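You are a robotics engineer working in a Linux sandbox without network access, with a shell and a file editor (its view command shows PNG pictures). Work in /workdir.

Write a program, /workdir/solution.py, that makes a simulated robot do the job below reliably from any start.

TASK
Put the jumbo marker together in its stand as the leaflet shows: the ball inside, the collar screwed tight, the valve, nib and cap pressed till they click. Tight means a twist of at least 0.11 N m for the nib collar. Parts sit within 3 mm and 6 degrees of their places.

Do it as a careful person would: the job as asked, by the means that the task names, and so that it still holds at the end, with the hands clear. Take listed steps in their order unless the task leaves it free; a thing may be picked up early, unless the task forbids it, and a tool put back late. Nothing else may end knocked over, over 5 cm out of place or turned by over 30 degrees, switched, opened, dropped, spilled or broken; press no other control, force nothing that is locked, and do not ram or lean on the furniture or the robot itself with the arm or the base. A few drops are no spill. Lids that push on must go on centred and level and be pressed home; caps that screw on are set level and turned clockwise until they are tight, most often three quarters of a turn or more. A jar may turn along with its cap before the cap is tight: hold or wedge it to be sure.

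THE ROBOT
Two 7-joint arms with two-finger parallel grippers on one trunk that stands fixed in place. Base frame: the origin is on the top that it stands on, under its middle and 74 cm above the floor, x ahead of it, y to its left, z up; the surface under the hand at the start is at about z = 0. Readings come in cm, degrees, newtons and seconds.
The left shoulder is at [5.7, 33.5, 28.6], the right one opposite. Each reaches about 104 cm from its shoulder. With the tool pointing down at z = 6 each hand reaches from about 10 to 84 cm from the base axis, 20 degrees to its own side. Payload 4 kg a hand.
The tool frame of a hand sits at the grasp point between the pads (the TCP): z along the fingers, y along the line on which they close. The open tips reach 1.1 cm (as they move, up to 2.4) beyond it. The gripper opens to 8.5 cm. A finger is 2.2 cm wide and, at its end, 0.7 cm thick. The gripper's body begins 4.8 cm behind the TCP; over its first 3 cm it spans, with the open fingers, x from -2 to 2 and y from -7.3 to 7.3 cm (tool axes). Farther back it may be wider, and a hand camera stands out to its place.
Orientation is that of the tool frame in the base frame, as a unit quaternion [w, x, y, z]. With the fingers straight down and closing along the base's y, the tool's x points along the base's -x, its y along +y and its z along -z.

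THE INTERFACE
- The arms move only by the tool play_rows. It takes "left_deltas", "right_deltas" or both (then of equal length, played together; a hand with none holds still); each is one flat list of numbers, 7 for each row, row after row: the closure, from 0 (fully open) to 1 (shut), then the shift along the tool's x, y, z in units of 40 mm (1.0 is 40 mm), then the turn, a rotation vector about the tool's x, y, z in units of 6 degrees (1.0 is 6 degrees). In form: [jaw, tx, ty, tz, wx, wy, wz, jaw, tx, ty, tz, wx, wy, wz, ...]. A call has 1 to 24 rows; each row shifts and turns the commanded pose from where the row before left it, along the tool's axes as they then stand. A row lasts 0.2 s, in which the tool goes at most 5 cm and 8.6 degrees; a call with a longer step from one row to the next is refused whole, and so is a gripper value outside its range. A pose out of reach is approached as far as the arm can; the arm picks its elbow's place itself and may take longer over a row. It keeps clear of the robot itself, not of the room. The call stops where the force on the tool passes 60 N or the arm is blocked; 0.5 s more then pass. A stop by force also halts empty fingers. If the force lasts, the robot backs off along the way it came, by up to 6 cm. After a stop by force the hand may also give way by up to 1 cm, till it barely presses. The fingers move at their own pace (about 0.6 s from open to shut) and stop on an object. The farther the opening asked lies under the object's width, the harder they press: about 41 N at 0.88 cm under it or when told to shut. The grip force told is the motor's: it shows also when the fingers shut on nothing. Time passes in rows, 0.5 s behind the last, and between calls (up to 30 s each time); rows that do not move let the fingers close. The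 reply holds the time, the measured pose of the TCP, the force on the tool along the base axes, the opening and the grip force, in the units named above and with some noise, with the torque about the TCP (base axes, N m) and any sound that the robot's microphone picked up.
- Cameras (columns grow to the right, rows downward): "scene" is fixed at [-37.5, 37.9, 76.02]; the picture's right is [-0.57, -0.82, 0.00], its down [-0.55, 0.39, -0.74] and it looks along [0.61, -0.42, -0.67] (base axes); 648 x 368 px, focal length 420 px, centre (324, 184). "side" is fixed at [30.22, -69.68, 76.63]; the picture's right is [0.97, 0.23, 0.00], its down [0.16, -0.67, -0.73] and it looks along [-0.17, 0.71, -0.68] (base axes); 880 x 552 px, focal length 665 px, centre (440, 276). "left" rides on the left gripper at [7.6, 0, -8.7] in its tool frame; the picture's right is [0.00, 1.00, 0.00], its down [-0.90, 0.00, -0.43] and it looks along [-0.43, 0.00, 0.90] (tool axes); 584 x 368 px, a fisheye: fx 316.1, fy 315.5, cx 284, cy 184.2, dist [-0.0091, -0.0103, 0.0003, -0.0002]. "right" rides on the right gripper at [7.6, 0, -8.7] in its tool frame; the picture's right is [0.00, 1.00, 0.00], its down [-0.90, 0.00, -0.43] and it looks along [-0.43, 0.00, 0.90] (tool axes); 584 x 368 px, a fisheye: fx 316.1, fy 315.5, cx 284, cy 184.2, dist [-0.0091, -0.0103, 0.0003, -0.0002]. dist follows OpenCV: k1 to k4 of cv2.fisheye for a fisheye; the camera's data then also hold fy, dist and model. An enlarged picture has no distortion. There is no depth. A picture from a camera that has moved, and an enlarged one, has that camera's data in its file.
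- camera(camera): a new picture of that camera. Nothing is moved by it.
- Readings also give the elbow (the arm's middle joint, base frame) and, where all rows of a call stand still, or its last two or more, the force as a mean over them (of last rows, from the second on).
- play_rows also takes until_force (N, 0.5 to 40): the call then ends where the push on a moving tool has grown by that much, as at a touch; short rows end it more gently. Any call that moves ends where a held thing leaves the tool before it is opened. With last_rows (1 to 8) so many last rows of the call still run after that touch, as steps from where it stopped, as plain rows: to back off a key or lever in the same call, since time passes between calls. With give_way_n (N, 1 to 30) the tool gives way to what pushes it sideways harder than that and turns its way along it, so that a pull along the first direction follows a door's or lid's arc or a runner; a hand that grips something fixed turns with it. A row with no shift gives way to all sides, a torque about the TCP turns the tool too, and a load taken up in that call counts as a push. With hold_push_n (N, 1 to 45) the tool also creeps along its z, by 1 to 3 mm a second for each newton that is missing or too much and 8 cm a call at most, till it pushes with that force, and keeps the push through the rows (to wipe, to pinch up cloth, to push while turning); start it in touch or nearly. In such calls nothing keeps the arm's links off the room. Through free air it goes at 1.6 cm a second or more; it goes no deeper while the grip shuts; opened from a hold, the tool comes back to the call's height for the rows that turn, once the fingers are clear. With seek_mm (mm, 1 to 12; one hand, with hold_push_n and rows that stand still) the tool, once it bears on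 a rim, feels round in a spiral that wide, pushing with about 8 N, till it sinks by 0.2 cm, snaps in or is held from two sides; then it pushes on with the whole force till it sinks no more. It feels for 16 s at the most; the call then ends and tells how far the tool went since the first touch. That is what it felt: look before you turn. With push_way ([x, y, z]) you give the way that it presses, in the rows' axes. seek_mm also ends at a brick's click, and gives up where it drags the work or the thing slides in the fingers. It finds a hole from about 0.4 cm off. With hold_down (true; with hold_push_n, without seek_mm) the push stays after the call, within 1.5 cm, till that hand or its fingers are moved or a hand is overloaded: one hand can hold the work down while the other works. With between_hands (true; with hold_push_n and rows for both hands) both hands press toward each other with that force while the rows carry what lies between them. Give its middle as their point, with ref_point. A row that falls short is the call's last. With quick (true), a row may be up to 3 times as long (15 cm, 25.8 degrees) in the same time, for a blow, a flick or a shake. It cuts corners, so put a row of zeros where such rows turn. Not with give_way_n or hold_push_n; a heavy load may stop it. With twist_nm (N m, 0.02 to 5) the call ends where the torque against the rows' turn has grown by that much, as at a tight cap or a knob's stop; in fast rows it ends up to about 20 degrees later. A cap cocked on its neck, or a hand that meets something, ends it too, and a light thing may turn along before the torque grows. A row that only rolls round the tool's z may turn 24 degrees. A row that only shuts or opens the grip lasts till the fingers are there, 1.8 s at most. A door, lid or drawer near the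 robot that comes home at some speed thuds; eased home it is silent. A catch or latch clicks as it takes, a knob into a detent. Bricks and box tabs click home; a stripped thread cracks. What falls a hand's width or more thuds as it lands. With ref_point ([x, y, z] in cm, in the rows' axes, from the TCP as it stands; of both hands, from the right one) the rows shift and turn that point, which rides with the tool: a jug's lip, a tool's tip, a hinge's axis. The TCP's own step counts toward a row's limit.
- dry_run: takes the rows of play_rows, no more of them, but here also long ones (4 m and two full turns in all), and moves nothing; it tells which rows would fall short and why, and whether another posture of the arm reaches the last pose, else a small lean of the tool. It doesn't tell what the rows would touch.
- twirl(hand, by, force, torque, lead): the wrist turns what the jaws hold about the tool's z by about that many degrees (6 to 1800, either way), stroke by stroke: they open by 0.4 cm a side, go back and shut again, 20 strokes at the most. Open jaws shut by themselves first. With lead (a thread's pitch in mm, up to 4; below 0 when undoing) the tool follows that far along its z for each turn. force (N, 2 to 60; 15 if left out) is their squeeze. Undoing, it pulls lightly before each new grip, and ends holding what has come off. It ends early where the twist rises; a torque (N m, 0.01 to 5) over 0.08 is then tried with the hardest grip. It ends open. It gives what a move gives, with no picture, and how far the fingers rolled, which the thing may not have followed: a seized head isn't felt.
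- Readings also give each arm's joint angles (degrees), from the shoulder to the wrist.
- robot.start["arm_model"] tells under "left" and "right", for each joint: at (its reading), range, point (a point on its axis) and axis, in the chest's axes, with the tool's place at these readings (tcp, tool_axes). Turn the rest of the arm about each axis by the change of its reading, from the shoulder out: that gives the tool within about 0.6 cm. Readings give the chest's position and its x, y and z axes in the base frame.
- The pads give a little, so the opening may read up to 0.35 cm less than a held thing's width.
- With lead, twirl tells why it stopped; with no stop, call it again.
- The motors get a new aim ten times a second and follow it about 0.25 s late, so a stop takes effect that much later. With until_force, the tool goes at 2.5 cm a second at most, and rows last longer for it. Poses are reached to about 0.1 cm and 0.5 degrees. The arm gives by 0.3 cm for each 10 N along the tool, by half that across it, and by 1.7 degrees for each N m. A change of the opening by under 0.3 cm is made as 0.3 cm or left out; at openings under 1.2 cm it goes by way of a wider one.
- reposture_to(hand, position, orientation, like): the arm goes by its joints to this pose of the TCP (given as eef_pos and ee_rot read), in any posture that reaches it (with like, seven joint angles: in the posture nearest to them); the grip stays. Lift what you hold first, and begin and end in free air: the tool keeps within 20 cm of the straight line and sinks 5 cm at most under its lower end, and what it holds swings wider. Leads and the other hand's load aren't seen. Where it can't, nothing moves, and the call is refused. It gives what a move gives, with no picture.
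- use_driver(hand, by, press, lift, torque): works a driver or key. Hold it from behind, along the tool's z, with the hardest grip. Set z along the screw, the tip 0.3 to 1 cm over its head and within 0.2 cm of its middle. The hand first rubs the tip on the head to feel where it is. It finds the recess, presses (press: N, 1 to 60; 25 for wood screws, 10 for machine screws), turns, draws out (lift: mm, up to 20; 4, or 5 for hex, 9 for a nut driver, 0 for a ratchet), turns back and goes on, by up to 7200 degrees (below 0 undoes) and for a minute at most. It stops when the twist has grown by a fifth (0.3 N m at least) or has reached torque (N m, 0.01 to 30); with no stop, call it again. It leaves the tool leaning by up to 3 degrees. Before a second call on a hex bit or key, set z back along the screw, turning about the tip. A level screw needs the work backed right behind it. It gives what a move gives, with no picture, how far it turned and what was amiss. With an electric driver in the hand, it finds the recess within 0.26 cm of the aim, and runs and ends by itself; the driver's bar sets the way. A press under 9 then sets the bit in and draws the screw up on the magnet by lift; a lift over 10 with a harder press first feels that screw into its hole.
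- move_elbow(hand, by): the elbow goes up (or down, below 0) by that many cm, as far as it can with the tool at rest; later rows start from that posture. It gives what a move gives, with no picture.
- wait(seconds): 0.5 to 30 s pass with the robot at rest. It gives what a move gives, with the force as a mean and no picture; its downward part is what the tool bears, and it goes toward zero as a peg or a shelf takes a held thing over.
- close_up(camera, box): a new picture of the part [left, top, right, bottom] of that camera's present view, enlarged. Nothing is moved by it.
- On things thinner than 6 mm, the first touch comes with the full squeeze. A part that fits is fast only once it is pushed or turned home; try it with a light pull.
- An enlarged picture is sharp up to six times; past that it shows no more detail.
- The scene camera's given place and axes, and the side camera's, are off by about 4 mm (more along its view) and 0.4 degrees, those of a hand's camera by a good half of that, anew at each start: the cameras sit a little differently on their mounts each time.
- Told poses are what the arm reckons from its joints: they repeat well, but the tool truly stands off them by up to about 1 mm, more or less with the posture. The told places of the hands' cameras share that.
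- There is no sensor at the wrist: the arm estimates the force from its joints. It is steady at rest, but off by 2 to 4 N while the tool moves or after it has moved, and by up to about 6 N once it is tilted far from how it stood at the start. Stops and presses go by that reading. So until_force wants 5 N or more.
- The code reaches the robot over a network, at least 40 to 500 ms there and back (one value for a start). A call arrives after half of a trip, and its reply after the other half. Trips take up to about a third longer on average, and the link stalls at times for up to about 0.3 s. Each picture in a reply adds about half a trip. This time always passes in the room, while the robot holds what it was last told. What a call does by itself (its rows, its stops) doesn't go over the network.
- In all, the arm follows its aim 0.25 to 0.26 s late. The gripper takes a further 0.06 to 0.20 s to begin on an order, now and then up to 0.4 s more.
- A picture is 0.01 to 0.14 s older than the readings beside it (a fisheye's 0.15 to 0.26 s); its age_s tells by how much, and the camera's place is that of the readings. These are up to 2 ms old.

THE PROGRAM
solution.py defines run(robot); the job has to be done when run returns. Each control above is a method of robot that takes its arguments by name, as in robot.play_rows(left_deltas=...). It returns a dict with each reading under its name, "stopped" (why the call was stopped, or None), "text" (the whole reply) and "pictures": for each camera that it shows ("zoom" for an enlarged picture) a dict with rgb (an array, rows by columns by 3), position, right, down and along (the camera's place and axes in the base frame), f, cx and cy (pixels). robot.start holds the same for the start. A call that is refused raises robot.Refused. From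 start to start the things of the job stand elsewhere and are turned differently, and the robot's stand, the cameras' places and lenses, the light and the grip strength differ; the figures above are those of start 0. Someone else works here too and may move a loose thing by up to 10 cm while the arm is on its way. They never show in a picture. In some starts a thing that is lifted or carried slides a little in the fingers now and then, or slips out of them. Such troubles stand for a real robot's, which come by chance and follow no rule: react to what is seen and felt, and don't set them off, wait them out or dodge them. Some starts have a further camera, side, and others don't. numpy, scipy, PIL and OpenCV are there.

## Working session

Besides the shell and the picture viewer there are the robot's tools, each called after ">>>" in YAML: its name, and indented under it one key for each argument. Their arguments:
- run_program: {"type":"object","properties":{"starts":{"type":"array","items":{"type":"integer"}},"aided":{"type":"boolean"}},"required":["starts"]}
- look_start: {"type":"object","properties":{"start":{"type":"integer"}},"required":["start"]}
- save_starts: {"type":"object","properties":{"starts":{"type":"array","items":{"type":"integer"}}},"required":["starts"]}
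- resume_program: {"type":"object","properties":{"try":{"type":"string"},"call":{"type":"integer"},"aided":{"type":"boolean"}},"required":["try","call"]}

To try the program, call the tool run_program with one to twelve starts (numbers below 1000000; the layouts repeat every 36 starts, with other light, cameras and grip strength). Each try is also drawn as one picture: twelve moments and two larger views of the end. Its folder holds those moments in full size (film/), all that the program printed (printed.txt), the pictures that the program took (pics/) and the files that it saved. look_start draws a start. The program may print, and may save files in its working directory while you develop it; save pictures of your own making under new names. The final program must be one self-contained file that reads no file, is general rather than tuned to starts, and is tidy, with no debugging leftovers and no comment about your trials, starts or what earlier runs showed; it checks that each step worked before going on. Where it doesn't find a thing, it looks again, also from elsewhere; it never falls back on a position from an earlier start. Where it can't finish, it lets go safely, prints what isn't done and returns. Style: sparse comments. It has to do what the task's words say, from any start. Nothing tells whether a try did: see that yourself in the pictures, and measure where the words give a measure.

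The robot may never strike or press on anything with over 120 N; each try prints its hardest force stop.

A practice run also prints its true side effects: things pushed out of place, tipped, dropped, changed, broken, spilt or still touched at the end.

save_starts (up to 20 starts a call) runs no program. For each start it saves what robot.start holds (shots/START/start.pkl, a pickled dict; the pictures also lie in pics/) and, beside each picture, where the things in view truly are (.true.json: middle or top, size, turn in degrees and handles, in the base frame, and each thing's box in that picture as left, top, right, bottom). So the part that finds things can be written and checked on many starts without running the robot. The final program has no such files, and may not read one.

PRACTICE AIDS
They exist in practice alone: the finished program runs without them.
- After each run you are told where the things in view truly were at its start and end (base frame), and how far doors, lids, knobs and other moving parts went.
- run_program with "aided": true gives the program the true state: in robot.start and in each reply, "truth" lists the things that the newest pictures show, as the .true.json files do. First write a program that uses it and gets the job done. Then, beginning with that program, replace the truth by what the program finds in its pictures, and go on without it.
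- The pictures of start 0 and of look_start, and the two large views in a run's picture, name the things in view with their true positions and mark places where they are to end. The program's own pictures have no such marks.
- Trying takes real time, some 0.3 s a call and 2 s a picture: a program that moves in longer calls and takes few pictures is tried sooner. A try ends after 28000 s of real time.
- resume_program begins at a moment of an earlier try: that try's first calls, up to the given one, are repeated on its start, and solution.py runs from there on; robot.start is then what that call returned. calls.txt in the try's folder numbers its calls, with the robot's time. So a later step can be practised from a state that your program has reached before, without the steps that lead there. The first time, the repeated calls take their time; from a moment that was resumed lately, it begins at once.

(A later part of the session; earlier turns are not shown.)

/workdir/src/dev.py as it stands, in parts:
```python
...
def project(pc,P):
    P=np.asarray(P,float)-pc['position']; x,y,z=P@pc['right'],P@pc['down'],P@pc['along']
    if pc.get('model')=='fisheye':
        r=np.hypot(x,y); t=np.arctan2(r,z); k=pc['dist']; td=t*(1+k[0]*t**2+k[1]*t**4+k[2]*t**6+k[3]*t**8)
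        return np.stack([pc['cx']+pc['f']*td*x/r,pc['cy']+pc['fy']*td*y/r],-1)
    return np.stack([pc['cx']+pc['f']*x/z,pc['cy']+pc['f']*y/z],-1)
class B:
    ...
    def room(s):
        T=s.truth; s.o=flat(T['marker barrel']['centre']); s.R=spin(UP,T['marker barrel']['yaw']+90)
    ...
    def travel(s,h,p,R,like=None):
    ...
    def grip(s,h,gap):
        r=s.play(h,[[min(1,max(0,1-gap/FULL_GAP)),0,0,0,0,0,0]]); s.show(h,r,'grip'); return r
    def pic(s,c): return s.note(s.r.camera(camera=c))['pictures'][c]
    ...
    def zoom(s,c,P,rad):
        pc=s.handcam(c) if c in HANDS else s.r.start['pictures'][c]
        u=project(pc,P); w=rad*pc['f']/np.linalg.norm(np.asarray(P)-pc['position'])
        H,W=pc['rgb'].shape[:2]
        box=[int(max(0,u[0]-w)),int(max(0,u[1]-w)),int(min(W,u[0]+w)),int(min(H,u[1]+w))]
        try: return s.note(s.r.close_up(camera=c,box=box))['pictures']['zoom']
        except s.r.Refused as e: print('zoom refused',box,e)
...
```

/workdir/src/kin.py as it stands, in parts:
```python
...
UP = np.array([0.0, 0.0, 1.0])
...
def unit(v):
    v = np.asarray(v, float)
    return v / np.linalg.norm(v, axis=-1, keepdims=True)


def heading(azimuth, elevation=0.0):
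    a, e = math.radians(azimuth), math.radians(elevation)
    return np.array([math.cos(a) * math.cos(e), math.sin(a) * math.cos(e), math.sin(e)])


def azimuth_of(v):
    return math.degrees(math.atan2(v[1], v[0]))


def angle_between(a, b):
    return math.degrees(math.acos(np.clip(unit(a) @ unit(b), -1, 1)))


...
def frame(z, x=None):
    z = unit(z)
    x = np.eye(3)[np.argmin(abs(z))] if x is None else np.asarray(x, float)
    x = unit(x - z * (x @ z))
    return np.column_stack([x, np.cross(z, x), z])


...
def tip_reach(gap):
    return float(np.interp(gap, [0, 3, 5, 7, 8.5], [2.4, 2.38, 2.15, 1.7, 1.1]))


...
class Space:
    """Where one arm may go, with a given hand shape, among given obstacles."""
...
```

View /tmp/a.png

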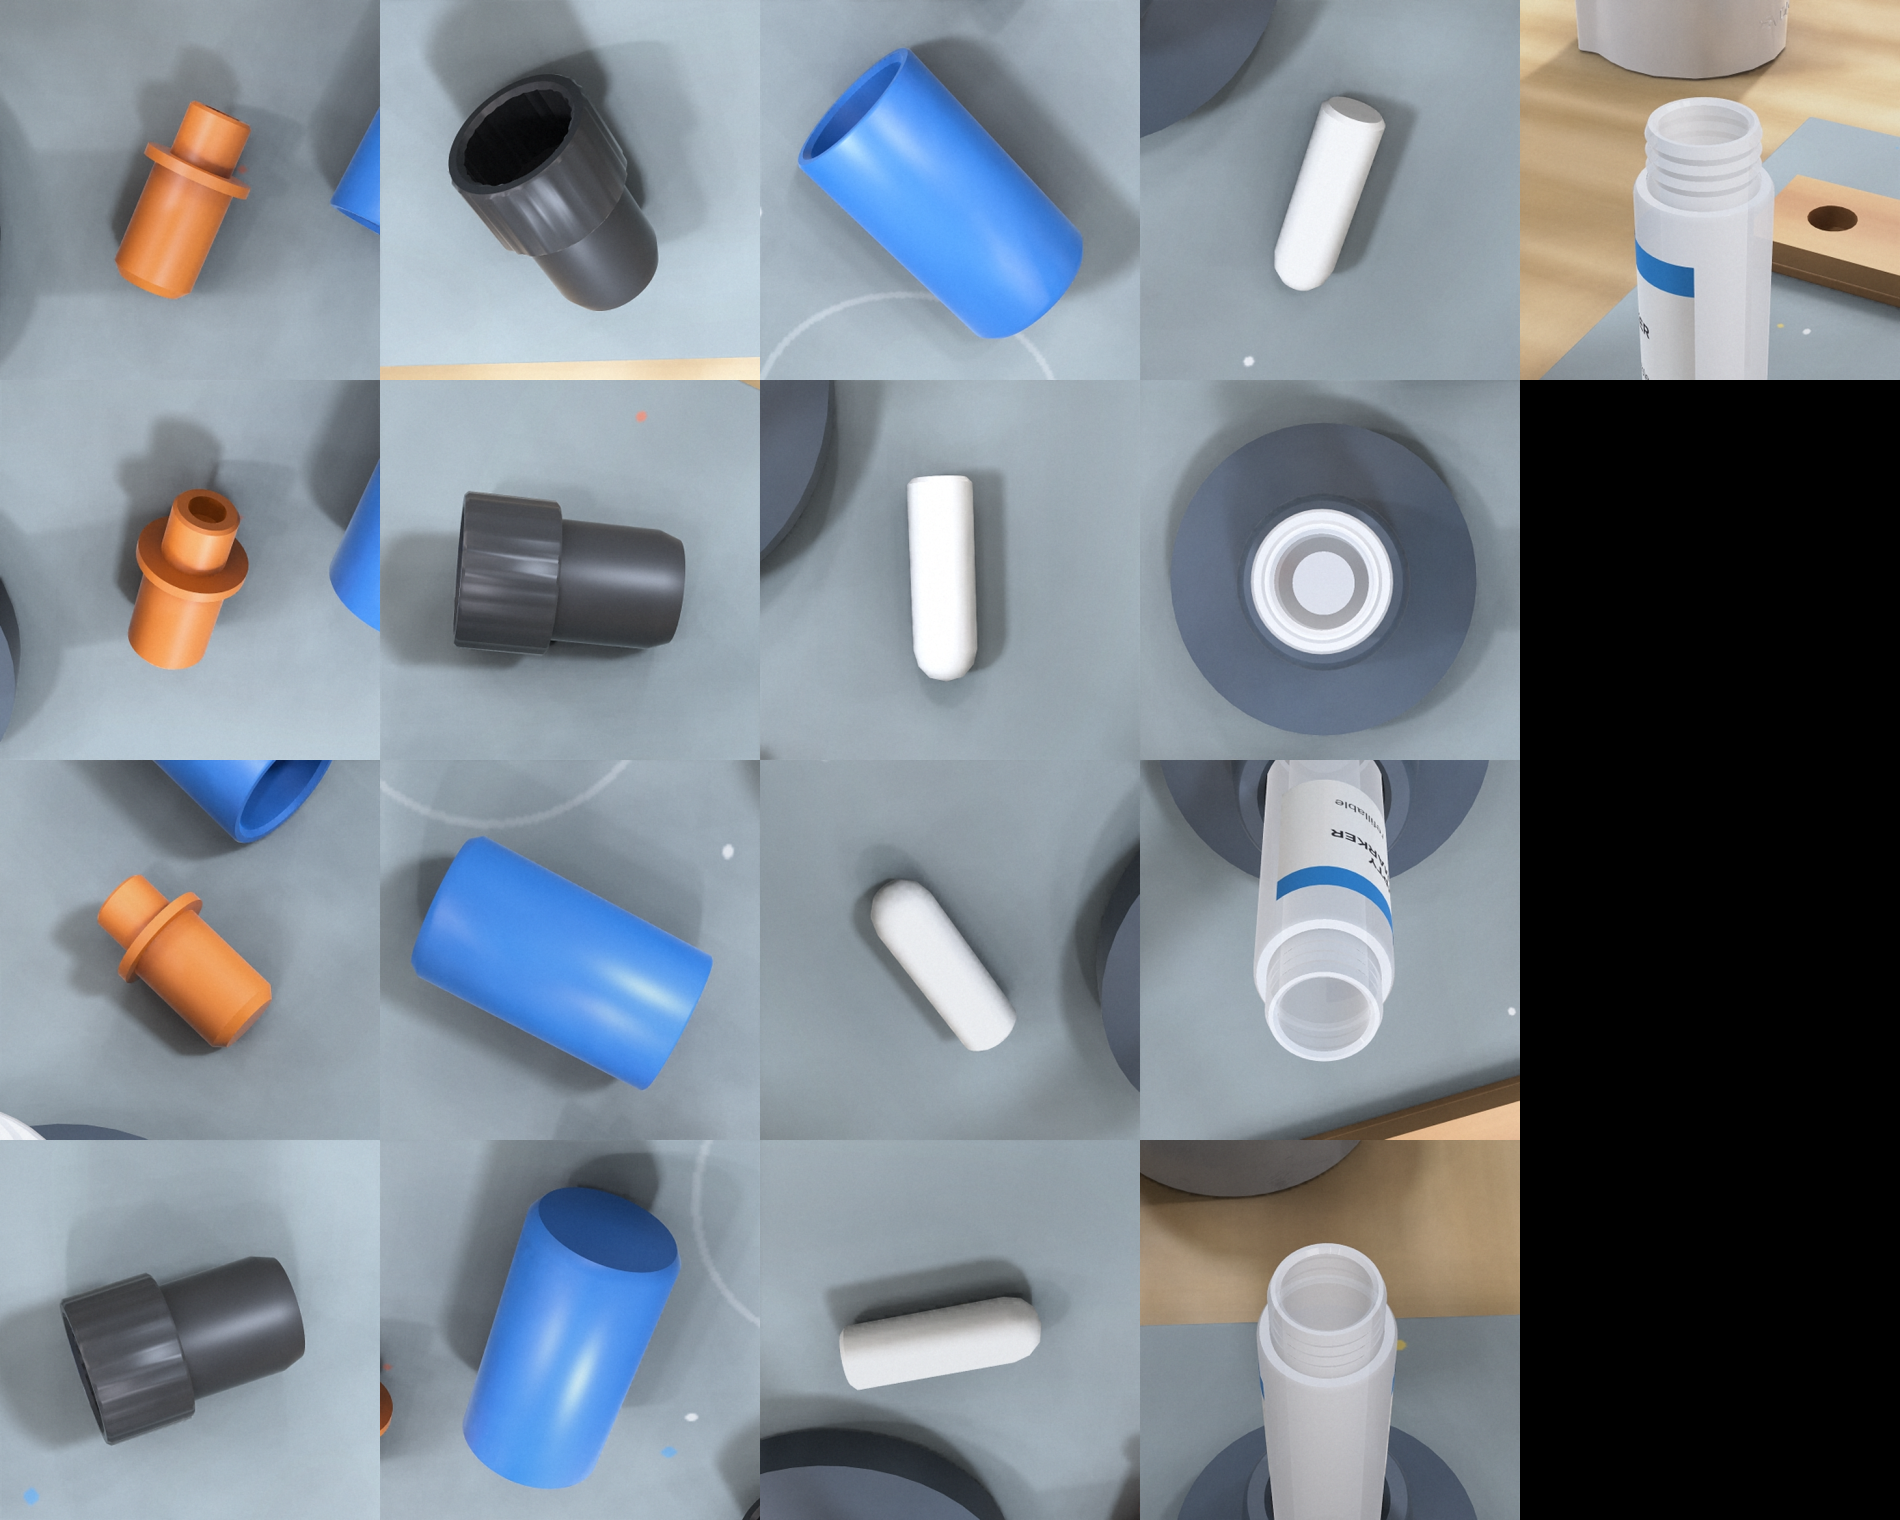

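```bash
cd /workdir
cat > src/vis.py <<'E'


# ---------------------------------------------------------------- pictures

class View:
    """A picture with its camera; hidden marks what fingers cover."""

    def __init__(self, picture, offset=np.zeros(3)):
        self.rgb = picture["rgb"]
        self.axes = np.column_stack([picture["right"], picture["down"], picture["along"]])
        self.axes = Rotation.from_matrix(self.axes).as_matrix()
        self.at = picture["position"] + self.axes @ offset
        self.focal = np.array([picture["f"], picture.get("fy", picture["f"])])
        self.centre = np.array([picture["cx"], picture["cy"]]) - 0.5
        self.bend = picture["dist"] if picture.get("model") == "fisheye" else None
        self.size = np.array(self.rgb.shape[1::-1])
        self.hidden = np.zeros(self.rgb.shape[:2], np.uint8)
        self.keys = {}

    def project(self, points):
        p = (np.asarray(points, float) - self.at) @ self.axes
        if self.bend is None:
            return p[..., :2] / np.maximum(p[..., 2:], 0.5) * self.focal + self.centre
        r = np.linalg.norm(p[..., :2], axis=-1, keepdims=True) + 1e-9
        t = np.arctan2(r, p[..., 2:])
        t = t * (1 + sum(k * np.minimum(t, 1.4) ** (2 * i + 2) for i, k in enumerate(self.bend)))
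        return p[..., :2] / r * t * self.focal + self.centre

    def scale(self, point):
        """Pixels to a cm at this point."""
        across = frame(point - self.at)[:, :2].T * 0.1
        return math.sqrt(abs(np.linalg.det(self.project(point + across) - self.project(point)))) * 10

    def hide(self, pieces, grow=0.0):
        for piece in pieces:
            piece = piece[(piece - self.at) @ self.axes[:, 2] > 1]
            if len(piece) > 2:
                hull = cv2.convexHull(np.int32(np.clip(self.project(piece), -9000, 9000)))
                cv2.fillConvexPoly(self.hidden, hull, 1)
                if grow:
                    cv2.polylines(self.hidden, [hull], True, 1, int(2 * grow * self.scale(piece.mean(0))) + 1)

    def key(self, name):
        """An image that is high where the colour is of this kind; a clear edge is a step of about 1."""
        if name not in self.keys:
            r, g, b = cv2.split(cv2.GaussianBlur(np.float32(self.rgb), (0, 0), 0.8))
            total = r + g + b + 30
            self.keys[name] = {"orange": lambda: (2 * r - g - b) / total * 4.5,
                               "blue": lambda: (b - r) / total * 6,
                               "dark": lambda: -np.log(np.maximum(r, g) + 15) * 2.8,
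                               "white": lambda: np.log(np.minimum(g, b) + 15) * 4.5,
                               "wood": lambda: (r - b) / total * 6}[name]()
        return self.keys[name]

    def sample(self, name, pixels):
        """The key at these pixels, nan where it cannot be seen."""
        grid = np.float32(pixels.reshape(len(pixels), -1, 2))
        value = cv2.remap(self.key(name), grid, None, cv2.INTER_LINEAR, borderMode=cv2.BORDER_REPLICATE)
        value[cv2.remap(self.hidden, grid, None, cv2.INTER_NEAREST, borderValue=1) > 0] = np.nan
        return value.reshape(pixels.shape[:-1])


class Shape:
    """A thing made of convex pieces, round about its z."""

    def __init__(self, name, colour, *profiles):
        self.name, self.colour, self.profiles = name, colour, profiles
        t = np.linspace(0, 2 * np.pi, 40, endpoint=False)
        self.pieces = [np.vstack([np.stack([r * np.cos(t), r * np.sin(t), h + 0 * t], 1) for h, r in profile])
                       for profile in profiles]
        self.length, self.radius = np.vstack(profiles).max(0)

    def placed(self, foot, axis):
        return [foot + piece @ frame(axis).T for piece in self.pieces]


VALVE = Shape("valve", "orange", [(0, 0.62), (0.2, 0.78), (2.2, 0.78)], [(2.2, 1.0), (2.4, 1.0)],
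              [(2.4, 0.6), (3.35, 0.6), (3.4, 0.55)])
COLLAR = Shape("collar", "dark", [(0, 1.35), (0.05, 1.4), (1.7, 1.4), (1.75, 1.35)], [(1.75, 1.1), (3.6, 1.1), (4.0, 0.95)])
NIB = Shape("nib", "white", [(0, 0.5), (0.1, 0.6), (3.0, 0.6), (3.3, 0.5), (3.52, 0.28), (3.6, 0.05)])
CAP = Shape("cap", "blue", [(0, 1.36), (0.05, 1.4), (4.7, 1.4), (4.9, 1.2)])
BARREL = Shape("barrel", "white", [(0, 1.3), (4.9, 1.3), (5.0, 1.2)], [(5.0, 1.05), (6.5, 1.05)])


def outline(view, pieces, spacing):
    """Points on the outline of convex pieces, and the outward normals there in the picture."""
    pixels = [view.project(piece) for piece in pieces]
    hulls = [cv2.convexHull(np.float32(u), returnPoints=False)[:, 0] for u in pixels]
    found = []
    for i, (piece, u, hull) in enumerate(zip(pieces, pixels, hulls)):
        after = np.roll(hull, -1)
        edge = u[after] - u[hull]
        length = np.linalg.norm(edge, axis=1) + 1e-9
        run = np.cumsum(length)
        at = np.arange(spacing / 2, run[-1], spacing)
        k = np.searchsorted(run, at)
        t = (1 - (run[k] - at) / length[k])[:, None]
        points = piece[hull[k]] * (1 - t) + piece[after[k]] * t
        normals = edge[k, ::-1] * [1, -1] / length[k, None]
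        beyond, keep = view.project(points) + normals * 1.5, np.ones(len(k), bool)
        for j, (v, other) in enumerate(zip(pixels, hulls)):
            if j != i:
                side = (v[np.roll(other, -1)] - v[other])[:, ::-1] * [1, -1]
                keep &= (beyond @ side.T > (v[other] * side).sum(1)).any(1)
        found.append((points[keep], normals[keep]))
    return np.vstack([f[0] for f in found]), np.vstack([f[1] for f in found])


def edges(view, colour, pixels, normals, reach):
    """How far along each normal the key falls most steeply, and by how much."""
    steps = np.arange(-int(reach) - 4, int(reach) + 5)
    line = pixels[:, None] + steps[:, None] * normals[:, None]
    profile = np.mean([view.sample(colour, line + k * normals[:, None, ::-1] * [1, -1]) for k in (-1.2, 0, 1.2)], 0)
    fall = np.nan_to_num(profile[:, :-4] + profile[:, 1:-3] - profile[:, 3:-1] - profile[:, 4:]) * 0.6
    steps = steps[2:-2]
    peak = (fall[:, 1:-1] >= fall[:, :-2]) & (fall[:, 1:-1] >= fall[:, 2:])
    liking = np.sqrt(np.maximum(fall[:, 1:-1], 0)) * peak * np.exp(-0.5 * (steps[1:-1] / reach) ** 2)
    k, rows = liking.argmax(1) + 1, np.arange(len(pixels))
    before, top, after = fall[rows, k - 1], fall[rows, k], fall[rows, k + 1]
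    shift = steps[k] + np.clip(0.5 * (before - after) / (before - 2 * top + after - 1e-9), -1, 1)
    seen = np.isfinite(profile[:, len(steps) // 2:len(steps) // 2 + 5]).all(1)
    return shift, np.clip(top, 0, 1) * (liking.max(1) > 0) * seen, seen


class Pose:
    """Where a round thing is: the middle of its lower end, and the way to its upper end."""

    def __init__(self, foot, axis, score=0.0):
        self.foot, self.axis, self.score = np.asarray(foot, float), unit(axis), score

    def at(self, height):
        return self.foot + self.axis * height

    def moved(self, p, r):
        return Pose(p + r @ self.foot, r @ self.axis, self.score)

    def seen_from(self, p, r):
        return Pose(r.T @ (self.foot - p), r.T @ self.axis, self.score)


def search(view, shape, poses, reach):
    """For each pose, the shift across the view that puts the outline best on the picture; the best come first."""
    found = []
    for pose in poses:
        middle = pose.at(shape.length / 2)
        scale = view.scale(middle)
        points, normals = outline(view, shape.placed(pose.foot, pose.axis), 0.16 * scale)
        grid = np.arange(-reach, reach + 0.01, 0.1)
        shifts = np.stack(np.meshgrid(grid, grid), -1).reshape(-1, 2) @ frame(middle - view.at)[:, :2].T
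        pixels = view.project(points) + (view.project(middle + shifts) - view.project(middle))[:, None]
        side = normals * max(0.11 * scale, 1.5)
        step = view.sample(shape.colour, pixels - side) - view.sample(shape.colour, pixels + side)
        score = np.nan_to_num(np.clip(step, -0.5, 1)).sum(1) / (np.isfinite(step).sum(1) + 0.15 * len(points))
        found.append(Pose(pose.foot + shifts[score.argmax()], pose.axis, score.max()))
    return sorted(found, key=lambda pose: -pose.score)


def fit(views, shape, pose, stiffness, reaches=(0.3, 0.2, 0.12, 0.08, 0.05, 0.05)):
    """Refines a pose on the outlines. stiffness(pose) gives rows on (shift, turn) and what they should come to."""
    for reach in reaches:
        middle, normal, target, hits = pose.at(shape.length / 2), np.eye(6) * 1e-3, np.zeros(6), []
        for view in views:
            scale = view.scale(middle)
            points, normals = outline(view, shape.placed(pose.foot, pose.axis), max(2.0, 0.05 * scale))
            pixels = view.project(points)
            span = max(2.5, reach * scale)
            shift, weight, seen = edges(view, shape.colour, pixels, normals, span)
            grad = np.stack([((view.project(points + 0.01 * e) - pixels) * normals).sum(1) for e in np.eye(3)], 1) * 100
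            rows = np.hstack([grad, np.cross(points - middle, grad)]) / scale
            weight = weight / (1 + (shift / (0.4 * span)) ** 2) ** 2 / max(0.06, 3 / scale) ** 2
            normal += rows.T @ (rows * weight[:, None])
            target += rows.T @ (shift / scale * weight)
            hits.append(((abs(shift) < max(1.0, 0.025 * scale)) & (weight > 0)).sum() / (seen.sum() + 5))
        rows, wanted = stiffness(pose)
        step = np.linalg.solve(normal + rows.T @ rows, target + rows.T @ wanted)
        turn = Rotation.from_rotvec(step[3:]).as_matrix()
        pose = Pose(middle + step[:3] + turn @ (pose.foot - middle), turn @ pose.axis, min(hits))
    return pose


def tied(shape, anchor, ways, give, lean):
    """Springs that hold a pose near an anchor: give (cm) along the columns of ways, lean (degrees) about them."""
    def stiffness(pose):
        rows = np.kron(np.eye(2), ways.T) / np.concatenate([give, np.radians(lean)])[:, None]
        miss = anchor.at(shape.length / 2) - pose.at(shape.length / 2)
        return rows, rows @ np.concatenate([miss, np.cross(pose.axis, anchor.axis)])
    return stiffness
E
cat > tools/dv.py <<'E'
import sys,pickle,time; sys.path.insert(0,'/workdir/tools')
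exec(open('/workdir/src/kin.py').read()); exec(open('/workdir/src/vis.py').read())
np.set_printoptions(precision=2,suppress=True,linewidth=170)
def draw(view,items,size=380,crop=None):
    im=view.rgb.copy(); im[view.hidden>0]=im[view.hidden>0]*0.6+np.array([0,80,0])
    for shape,pose in items:
        P,N=outline(view,shape.placed(pose.foot,pose.axis) if pose is not None else shape,5)
        for u in view.project(P): cv2.circle(im,(int(u[0]*8),int(u[1]*8)),7,(255,0,0),-1,cv2.LINE_AA,3)
    return cv2.resize(im,(size,int(size*im.shape[0]/im.shape[1])),interpolation=cv2.INTER_AREA)
def sheet(ims,n,out='/tmp/a.png'):
    w=max(i.shape[1] for i in ims); h=max(i.shape[0] for i in ims); W=np.zeros((h*((len(ims)+n-1)//n),w*n,3),np.uint8)
    for k,i in enumerate(ims): W[h*(k//n):h*(k//n)+i.shape[0],w*(k%n):w*(k%n)+i.shape[1]]=i
    cv2.imwrite(out,W[...,::-1])
E
cat > /tmp/x.py <<'E'
exec(open('/workdir/tools/dv.py').read())
from scipy.optimize import least_squares
V=pickle.load(open('/workdir/runs/007_start2/views.pkl','rb'))
S={'pump valve':VALVE,'nib collar':COLLAR,'felt nib':NIB,'jumbo cap':CAP,'marker barrel':BARREL}
ims=[]
for n,sh in S.items():
    vs=[(View(v[2]),v[1]) for v in V if v[0]==n]; fits=[]
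    for v,c in vs:
        t=time.time()
        if sh is BARREL: best=search(v,sh,[Pose([c[0],c[1],6.5],UP)],1.0)
        else:
            el={'valve':7,'collar':-9}.get(sh.name,0)
            best=search(v,sh,[Pose(c-heading(a,el)*sh.length/2,heading(a,el)) for a in range(0,360,10)],0.8)
        b=best[0]; t1=time.time()
        res=[fit([v],sh,a,tied(sh,a,np.eye(3),[1,1,1],[10,10,10] if sh is not BARREL else [.3,.3,.3])) for a in ([b,Pose(b.at(sh.length),-b.axis*[1,1,-1])] if sh is not BARREL else [b])]
        p=max(res,key=lambda p:p.score); fits.append(p)
        print(n,'search %.2f'%b.score,[round(r.score,2) for r in res],p.at(sh.length/2)-c,'az %.1f el %.1f'%(azimuth_of(p.axis),90-angle_between(p.axis,UP)),'t %.2f %.2f'%(t1-t,time.time()-t1))
        ims.append(draw(v,[(sh,p)]))
    pickle.dump(fits,open('/tmp/fits_%s.pkl'%sh.name,'wb'))
sheet(ims,5)
E
python3 /tmp/x.py
```

```text
pump valve search 0.83 [np.float64(0.98), np.float64(0.48)] [-0.04  0.24  0.21] az -23.5 el 7.5 t 0.08 0.02
pump valve search 0.86 [np.float64(0.96), np.float64(0.43)] [0.32 0.2  0.5 ] az -23.3 el 8.5 t 0.07 0.02
pump valve search 0.85 [np.float64(0.98), np.float64(0.46)] [0.19 0.21 0.25] az -24.0 el 5.3 t 0.06 0.02
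nib collar search 0.84 [np.float64(0.91), np.float64(0.46)] [0.21 0.03 0.19] az -162.0 el -10.4 t 0.05 0.02
nib collar search 0.69 [np.float64(0.9), np.float64(0.48)] [0.01 0.24 0.18] az -160.8 el -5.5 t 0.07 0.02
nib collar search 0.75 [np.float64(0.92), np.float64(0.42)] [0.14 0.15 0.16] az -161.6 el -10.0 t 0.07 0.02
felt nib search 0.87 [np.float64(0.92), np.float64(0.73)] [-0.21 -0.06  0.64] az -87.8 el 4.5 t 0.05 0.01
felt nib search 0.87 [np.float64(0.76), np.float64(0.78)] [ 0.16 -0.15  0.31] az -88.8 el 1.9 t 0.05 0.01
felt nib search 0.82 [np.float64(0.87), np.float64(0.76)] [0.39 0.16 0.62] az -87.8 el -0.1 t 0.04 0.02
felt nib search 0.87 [np.float64(0.87), np.float64(0.71)] [-0.22 -0.23  0.18] az -87.2 el -6.1 t 0.05 0.01
jumbo cap search 0.82 [np.float64(0.98), np.float64(0.93)] [0.28 0.08 0.35] az -27.2 el 0.6 t 0.07 0.02
jumbo cap search 0.82 [np.float64(0.83), np.float64(0.95)] [0.25 0.19 0.36] az -27.5 el -1.4 t 0.06 0.02
jumbo cap search 0.84 [np.float64(0.98), np.float64(0.87)] [-0.23  0.03  0.34] az -27.5 el -0.3 t 0.06 0.02
marker barrel search 0.87 [np.float64(0.97)] [-0.07  0.29 -0.96] az 23.6 el 90.0 t 0.01 0.01
marker barrel search 0.64 [np.float64(0.67)] [ 0.14 -0.18 -1.42] az 140.8 el 89.9 t 0.01 0.01
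marker barrel search 0.75 [np.float64(0.71)] [ 0.33 -0.24 -1.37] az 96.8 el 89.9 t 0.01 0.01
marker barrel search 0.62 [np.float64(0.76)] [-0.08 -0.42 -1.52] az 23.5 el 89.9 t 0.01 0.01
```

View /tmp/a.png

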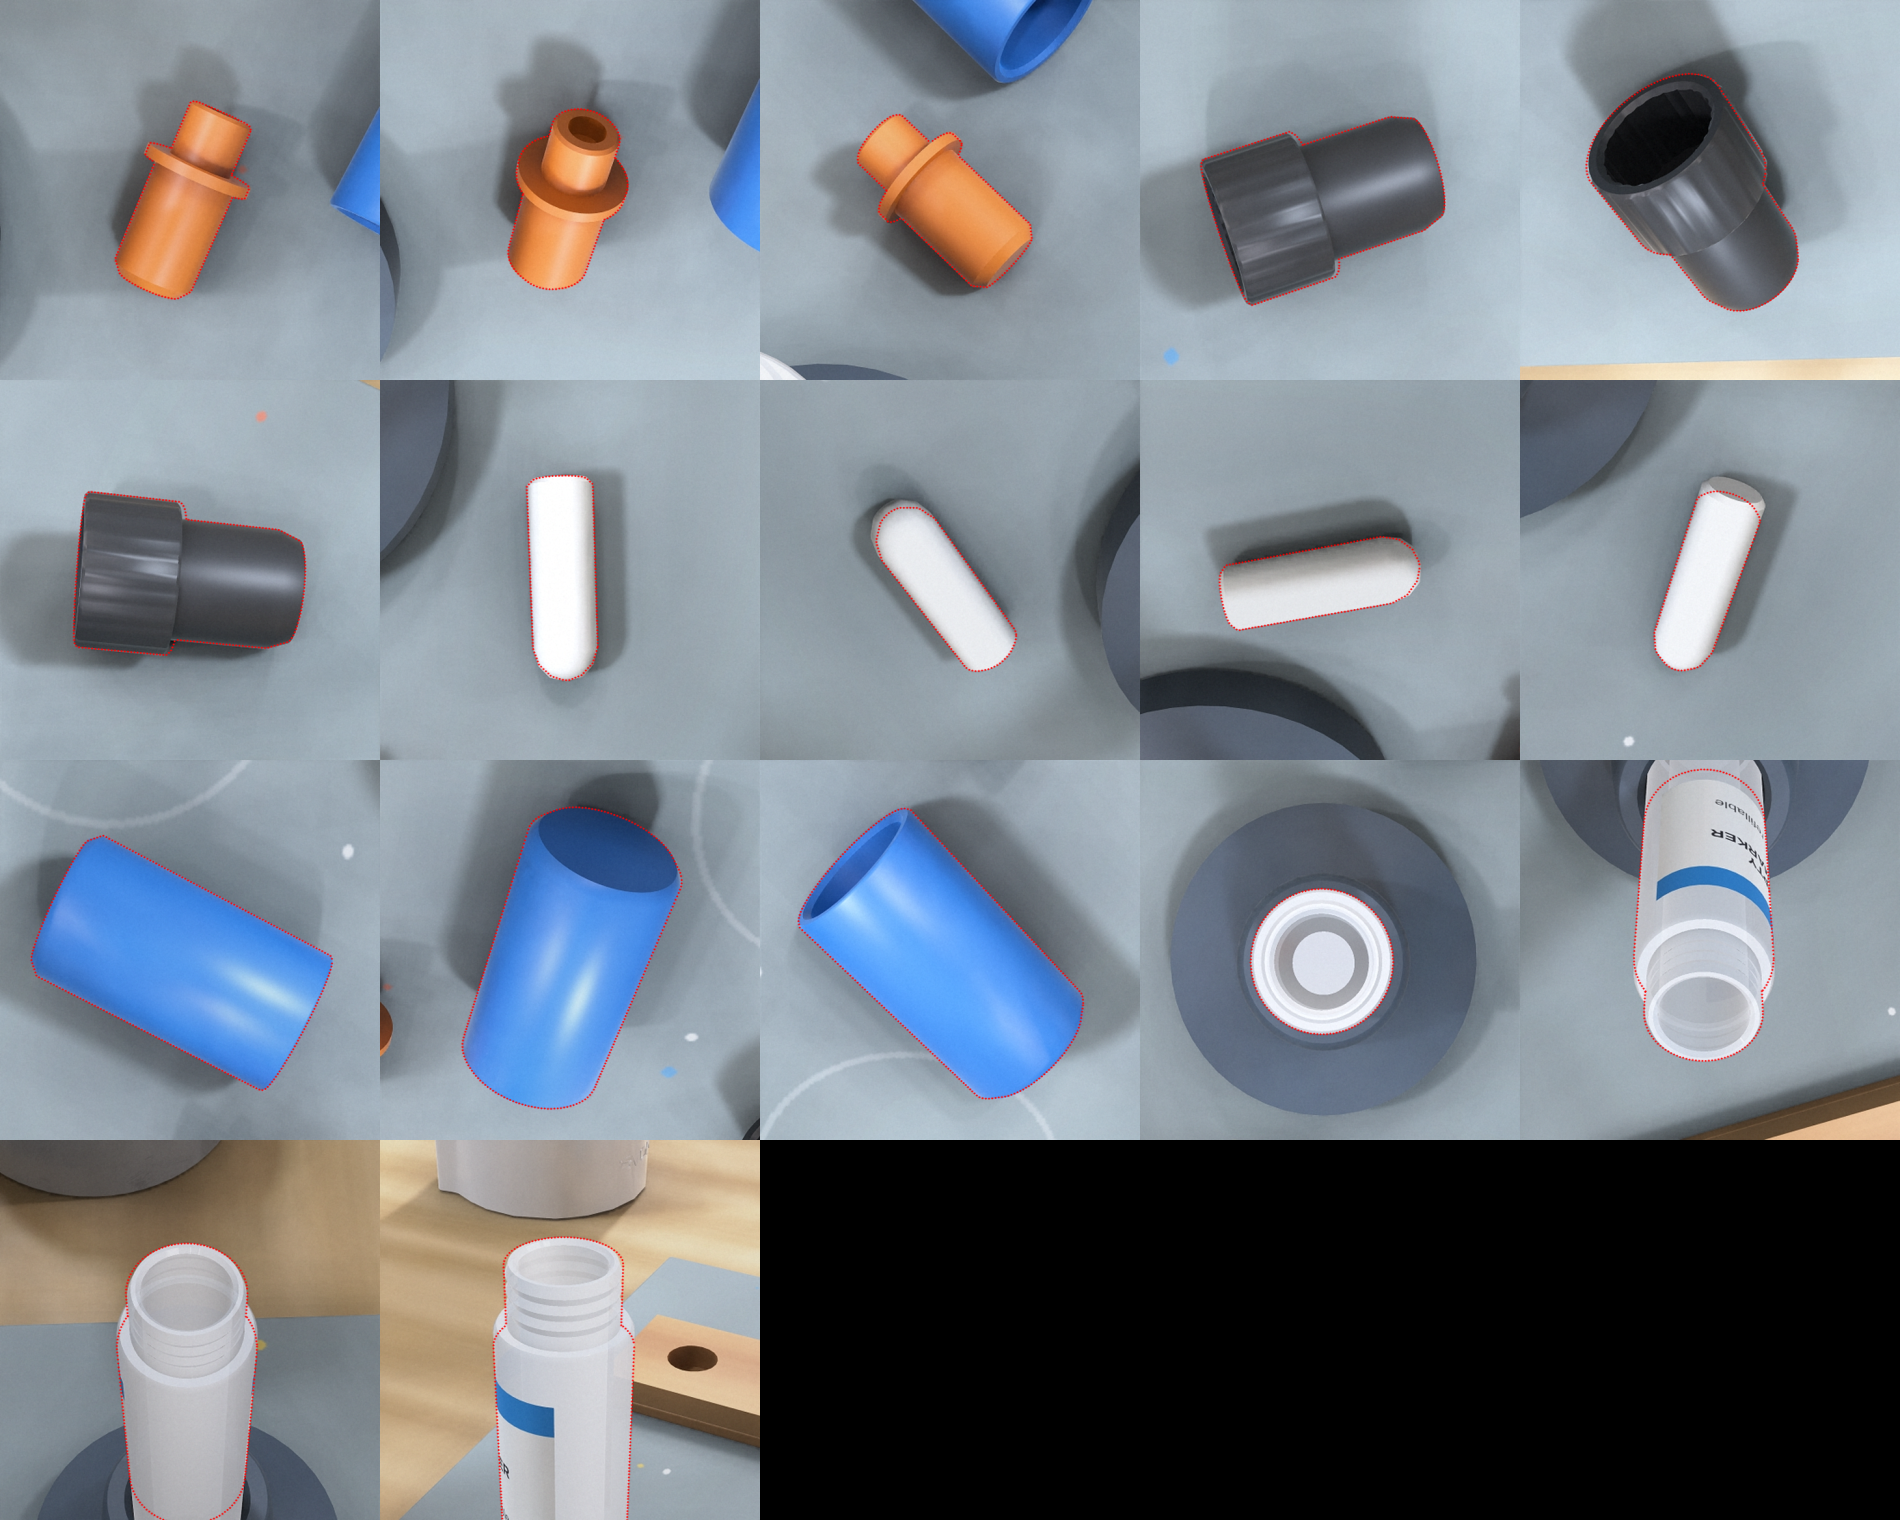

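```bash
cd /workdir; cat > /tmp/x.py <<'E'
exec(open('/workdir/tools/dv.py').read())
from scipy.optimize import least_squares
from scipy.spatial import cKDTree
V=pickle.load(open('/workdir/runs/007_start2/views.pkl','rb'))
mk={'pump valve':(lambda p:Shape('valve','orange',[(0,p[0]),(p[1],p[2]),(p[3],p[2])],[(p[3],p[4]),(p[5],p[4])],[(p[5],p[6]),(p[7]-p[8],p[6]),(p[7],p[6]-p[8])]),[.62,.2,.78,2.2,1,2.4,.6,3.4,.05]),
'nib collar':(lambda p:Shape('collar','dark',[(0,p[0]-p[1]),(p[1],p[0]),(p[2]-p[7],p[0]),(p[2],p[0]-p[7])],[(p[2],p[3]),(p[4],p[3]),(p[5],p[6])]),[1.4,.05,1.7,1.1,3.6,4,.95,.05]),
'felt nib':(lambda p:Shape('nib','white',[(0,p[0]),(p[1],p[2]),(p[3],p[2]),(3.3,p[4]),(3.52,p[5]),(p[6],0.05)]),[.5,.1,.6,3,.5,.28,3.6]),
'jumbo cap':(lambda p:Shape('cap','blue',[(0,p[0]-p[1]),(p[1],p[0]),(p[2],p[0]),(p[3],p[4])]),[1.4,.04,4.7,4.9,1.2]),
'marker barrel':(lambda p:Shape('barrel','white',[(0,p[0]),(p[1],p[0]),(p[2],p[3])],[(p[2],p[4]),(6.5-p[5],p[4]),(6.5,p[6])]),[1.3,5.1,5.2,1.2,1.05,.2,1.0])}
x0=[np.zeros(6)]; idx={}; data=[]
n0=6
for n,(f,p) in mk.items():
    fits=pickle.load(open('/tmp/fits_%s.pkl'%f(p).name,'rb')); vs=[v for v in V if v[0]==n]; P=fits[0]; L=f(p).length
    c=vs[0][1]; foot=c-P.axis*L/2 if 'barrel' not in n else np.array([c[0],c[1],6.5])
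    idx[n]=(n0,len(p)); x0+=[p,foot,P.axis]; n0+=len(p)+6
    for k,v in enumerate(vs):
        if 'nib' in n and 'felt' in n and k in(1,3): continue
        data.append([n,v[2],None,n0,fits[k]]); x0.append(np.zeros(3)); n0+=3
x0=np.concatenate(x0)
def model(x,d,view=None):
    n,pc,_,j,_=d; i,m=idx[n]; sh=mk[n][0](x[i:i+m]); pose=Pose(x[i+m:i+m+3]+x[j:j+3],x[i+m+3:i+m+6])
    v=view or View(pc); b=Rotation.from_matrix(np.column_stack([pc['right'],pc['down'],pc['along']])).as_matrix()
    v.at=pc['position']+b@x[:3]; v.axes=b@Rotation.from_rotvec(x[3:6]).as_matrix()
    return v,sh,pose
views=[View(d[1]) for d in data]
def getedges(v,sh,pose,reach):
    P,N=outline(v,sh.placed(pose.foot,pose.axis),4); u=v.project(P); s,w,_=edges(v,sh.colour,u,N,reach)
    k=w>0.25
    if sh.name=='barrel': k&=(P[:,2]>7.5)
    return (u+s[:,None]*N)[k]
for d,v in zip(data,views): d[2]=getedges(v,mk[d[0]][0](mk[d[0]][1]),d[4],8)
def res(x):
    out=[]
    for d,v in zip(data,views):
        v,sh,pose=model(x,d,v); P,N=outline(v,sh.placed(pose.foot,pose.axis),1.0); u=v.project(P)
        _,k=cKDTree(u).query(d[2]); out.append(((d[2]-u[k])*N[k]).sum(1)*0.5); out.append(x[d[3]:d[3]+3]/0.05)
    for n,(i,m) in idx.items():
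        out.append([(np.linalg.norm(x[i+m+3:i+m+6])-1)*100]); out.append((x[i:i+m]-mk[n][1])/0.2)
    out.append(x[:3]/0.3); out.append(x[3:6]/0.004)
    return np.concatenate(out)
def jac(x):
    r0=res(x); J=np.zeros((len(r0),len(x)))
    for i in range(len(x)):
        e=2e-4 if 3<=i<6 else 2e-3; y=x.copy(); y[i]+=e; J[:,i]=(res(y)-r0)/e
    return r0,J
x=x0
for it in range(9):
    r,J=jac(x); w=1/(1+(r/(6 if it<3 else 1.0))**2); x=x-np.linalg.solve(J.T@(J*w[:,None])+1e-2*np.eye(len(x)),J.T@(w*r)); print(it,np.median(abs(r))*2)
    if it in(4,6):
        for d,v in zip(data,views): d[2]=getedges(*model(x,d,v),4)
np.set_printoptions(precision=3)
print('cam',x[:3],np.degrees(x[3:6]))
for n,(i,m) in idx.items():
    sh=mk[n][0](x[i:i+m]); P=Pose(x[i+m:i+m+3],x[i+m+3:i+m+6]); print(n,x[i:i+m],'mid',P.at(sh.length/2),'el',90-angle_between(P.axis,UP))
print(np.array([x[d[3]:d[3]+3] for d in data]).std(0))
E
time python3 /tmp/x.py
```

```text
0 14.963334896109572
1 1.0813812563463225
2 0.26332867277761546
3 0.21100638144336098
4 0.18587589132640805
5 0.16880695519913724
6 0.16947784381304887
7 0.16890615220411573
8 0.1701933376448188
cam [ 0.152 -0.051  0.068] [ 0.092  0.388 -0.735]
pump valve [0.59  0.208 0.779 2.212 1.023 2.425 0.601 3.424 0.057] mid [19.327 -7.693  2.25 ] el 6.522186117059519
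nib collar [1.391 0.045 1.721 1.091 3.663 4.034 0.965 0.068] mid [ 13.579 -17.335   2.601] el -8.574832038425484
felt nib [0.486 0.108 0.586 3.017 0.519 0.332 3.598] mid [25.048 -3.641  2.52 ] el -0.31822016999117864
jumbo cap [1.418 0.033 4.751 4.976 1.256] mid [ 20.826 -12.695   2.537] el 0.16923682313561983
marker barrel [1.323 5.106 5.258 1.28  1.06  0.19  0.995] mid [18.82  -0.126  9.771] el 89.27234631018526
[0.086 0.022 0.024]
real	0m20.825s
user	0m21.524s
sys	0m0.160s
```

```bash
cd /workdir; python3 - <<'E'
s=open('src/vis.py').read()
a=s.index('VALVE = Shape'); b=s.index('def outline')
s=s[:a]+'''VALVE = Shape("valve", "orange", [(0, 0.585), (0.2, 0.772), (2.2, 0.772)], [(2.2, 1.015), (2.4, 1.015)],
              [(2.4, 0.597), (3.34, 0.597), (3.4, 0.54)])
COLLAR = Shape("collar", "dark", [(0, 1.335), (0.045, 1.38), (1.64, 1.38), (1.7, 1.315)],
               [(1.7, 1.082), (3.63, 1.082), (4.0, 0.957)])
NIB = Shape("nib", "white", [(0, 0.495), (0.105, 0.595), (3.0, 0.595), (3.3, 0.52), (3.52, 0.33), (3.6, 0.05)])
CAP = Shape("cap", "blue", [(0, 1.37), (0.035, 1.402), (4.7, 1.402), (4.92, 1.24)])
BARREL = Shape("barrel", "white", [(0, 1.31), (5.12, 1.31), (5.27, 1.265)], [(5.27, 1.05), (6.31, 1.05), (6.5, 0.985)])


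'''+s[b:]
open('src/vis.py','w').write(s)
E
cat > src/e4.py <<'E'
def run(robot):
    b=B(robot); b.room(); D=frame(-UP,[-1,0,0]); out=[]
    for h,y in (('left',18),('right',-18)):
        b.travel(h,[20,y,30],D)
        p,R=b.pose(h)
        out.append((h,p,R,b.last[h+'_finger_gap'],[b.pic(h)]+[b.zoom(h,p+R@[0,k*4.3,-0.2],2.6) for k in (-1,1)]))
        b.grip(h,2.0); p,R=b.pose(h)
        out.append((h,p,R,b.last[h+'_finger_gap'],[b.pic(h),b.zoom(h,p+R@[0,0,1],3)]))
    pickle.dump(out,open('views.pkl','wb'))
E
cat src/kin.py src/dev.py src/e4.py > solution.py
```

```text
(no output)
```

>>> run_program:
  starts: [2]
  aided: true

```text
start 2: the program ran to its end; ended at 15 s after 14 calls; force stops 0; side effects: none; picture: runs/008_start2/film.png
truly, at the start (base frame, cm): mixing ball middle [28.0, 13.7, 2.9], turned -98.0 degrees; pump valve middle [19.3, -7.7, 2.1], turned -150.0 degrees; nib collar middle [13.6, -17.3, 2.5], turned -109.0 degrees; felt nib middle [24.8, -3.6, 1.8], turned -178.0 degrees; jumbo cap middle [20.8, -12.7, 2.6], turned 63.0 degrees; jumbo marker leaflet middle [50.2, -2.4, 13.3], turned -107.0 degrees; gift box middle [42.1, -67.6, 36.6], turned -98.0 degrees; marker barrel middle [18.8, -0.2, 7.4], turned -98.0 degrees; parts block middle [22.9, 14.4, 1.8], turned -98.0 degrees; marker stand middle [18.8, -0.2, 3.2], turned -98.0 degrees; marker parts board middle [22.8, -0.7, 0.6], turned -98.0 degrees; window handle middle [69.9, 1.3, 68.7], turned to 0.0 degrees (shut 0.0, open 90.0)
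truly, at the end (base frame, cm): mixing ball middle [28.0, 13.7, 2.9], turned -98.0 degrees; pump valve middle [19.3, -7.7, 2.1], turned -150.0 degrees; nib collar middle [13.6, -17.3, 2.5], turned -109.0 degrees; felt nib middle [24.8, -3.6, 1.8], turned -178.0 degrees; jumbo cap middle [20.8, -12.7, 2.6], turned 63.0 degrees; parts block middle [22.9, 14.4, 1.8], turned -98.0 degrees; marker barrel middle [18.8, -0.2, 7.4], turned -98.0 degrees; marker stand middle [18.8, -0.2, 3.2], turned -98.0 degrees; marker parts board middle [22.8, -0.7, 0.6], turned -98.0 degrees; jumbo marker leaflet middle [50.2, -2.4, 13.3], turned -107.0 degrees
truly, parts that move: window handle turns from 0 (shut) to 90 (open) degrees: 0 at the start, 0 to 0 on the way, 0 at the end
travel dq [-1. -0. -1.  0.  0. -0.  0.] l t 2.8 [20.04, 18.03, 30.03] e [0.04 0.03 0.03] F [0.3, -1.5, -1.8] M [0.34, -0.05, 0.15] gap 8.52 0.2 q [ 46 -14   0 119   0  74 133]
grip l t 5.9 [20.03, 18.02, 30.02] e None F [0.4, -1.6, -1.8] M [0.33, -0.04, 0.15] gap 1.95 0.1 q [ 46 -14   0 119   0  74 133]
travel dq [ 2.  0.  1. -0.  1. -0. -1.] r t 11.1 [20.01, -17.95, 30.0] e [0.01 0.05 0.  ] F [0.4, 1.8, 1.3] M [-0.05, 0.05, -0.11] gap 8.52 0.1 q [ 15 -14 -24 118  -6  75 144]
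grip r t 14.3 [19.97, -17.98, 29.99] e None F [0.6, 1.3, 0.3] M [0.03, 0.13, -0.08] gap 1.95 0.0 q [ 15 -14 -24 119  -6  75 144]
```

```bash
cd /workdir; cat > /tmp/x.py <<'E'
exec(open('/workdir/tools/dv.py').read())
V=pickle.load(open('/workdir/runs/008_start2/views.pkl','rb'))
ims=[]
def face(k,gap):
    t=np.radians(np.linspace(0,90,6)); c=0.3; tip=tip_reach(gap)
    xz=[(s*(1.1-c+c*math.cos(a)),tip-c+c*math.sin(a)) for s in(-1,1) for a in t]+[(-1.1,tip-3.75),(1.1,tip-3.75)]
    return np.array([(x,k*gap/2,z) for x,z in xz])
for h,p,R,gap,pics in V[2:]:
    for pc in pics:
        v=View(pc); ims.append(draw(v,[([p+face(k,gap)@R.T for k in(-1,1)],None)],584))
sheet(ims,3)
E
python3 /tmp/x.py
```

```text
(no output)
```

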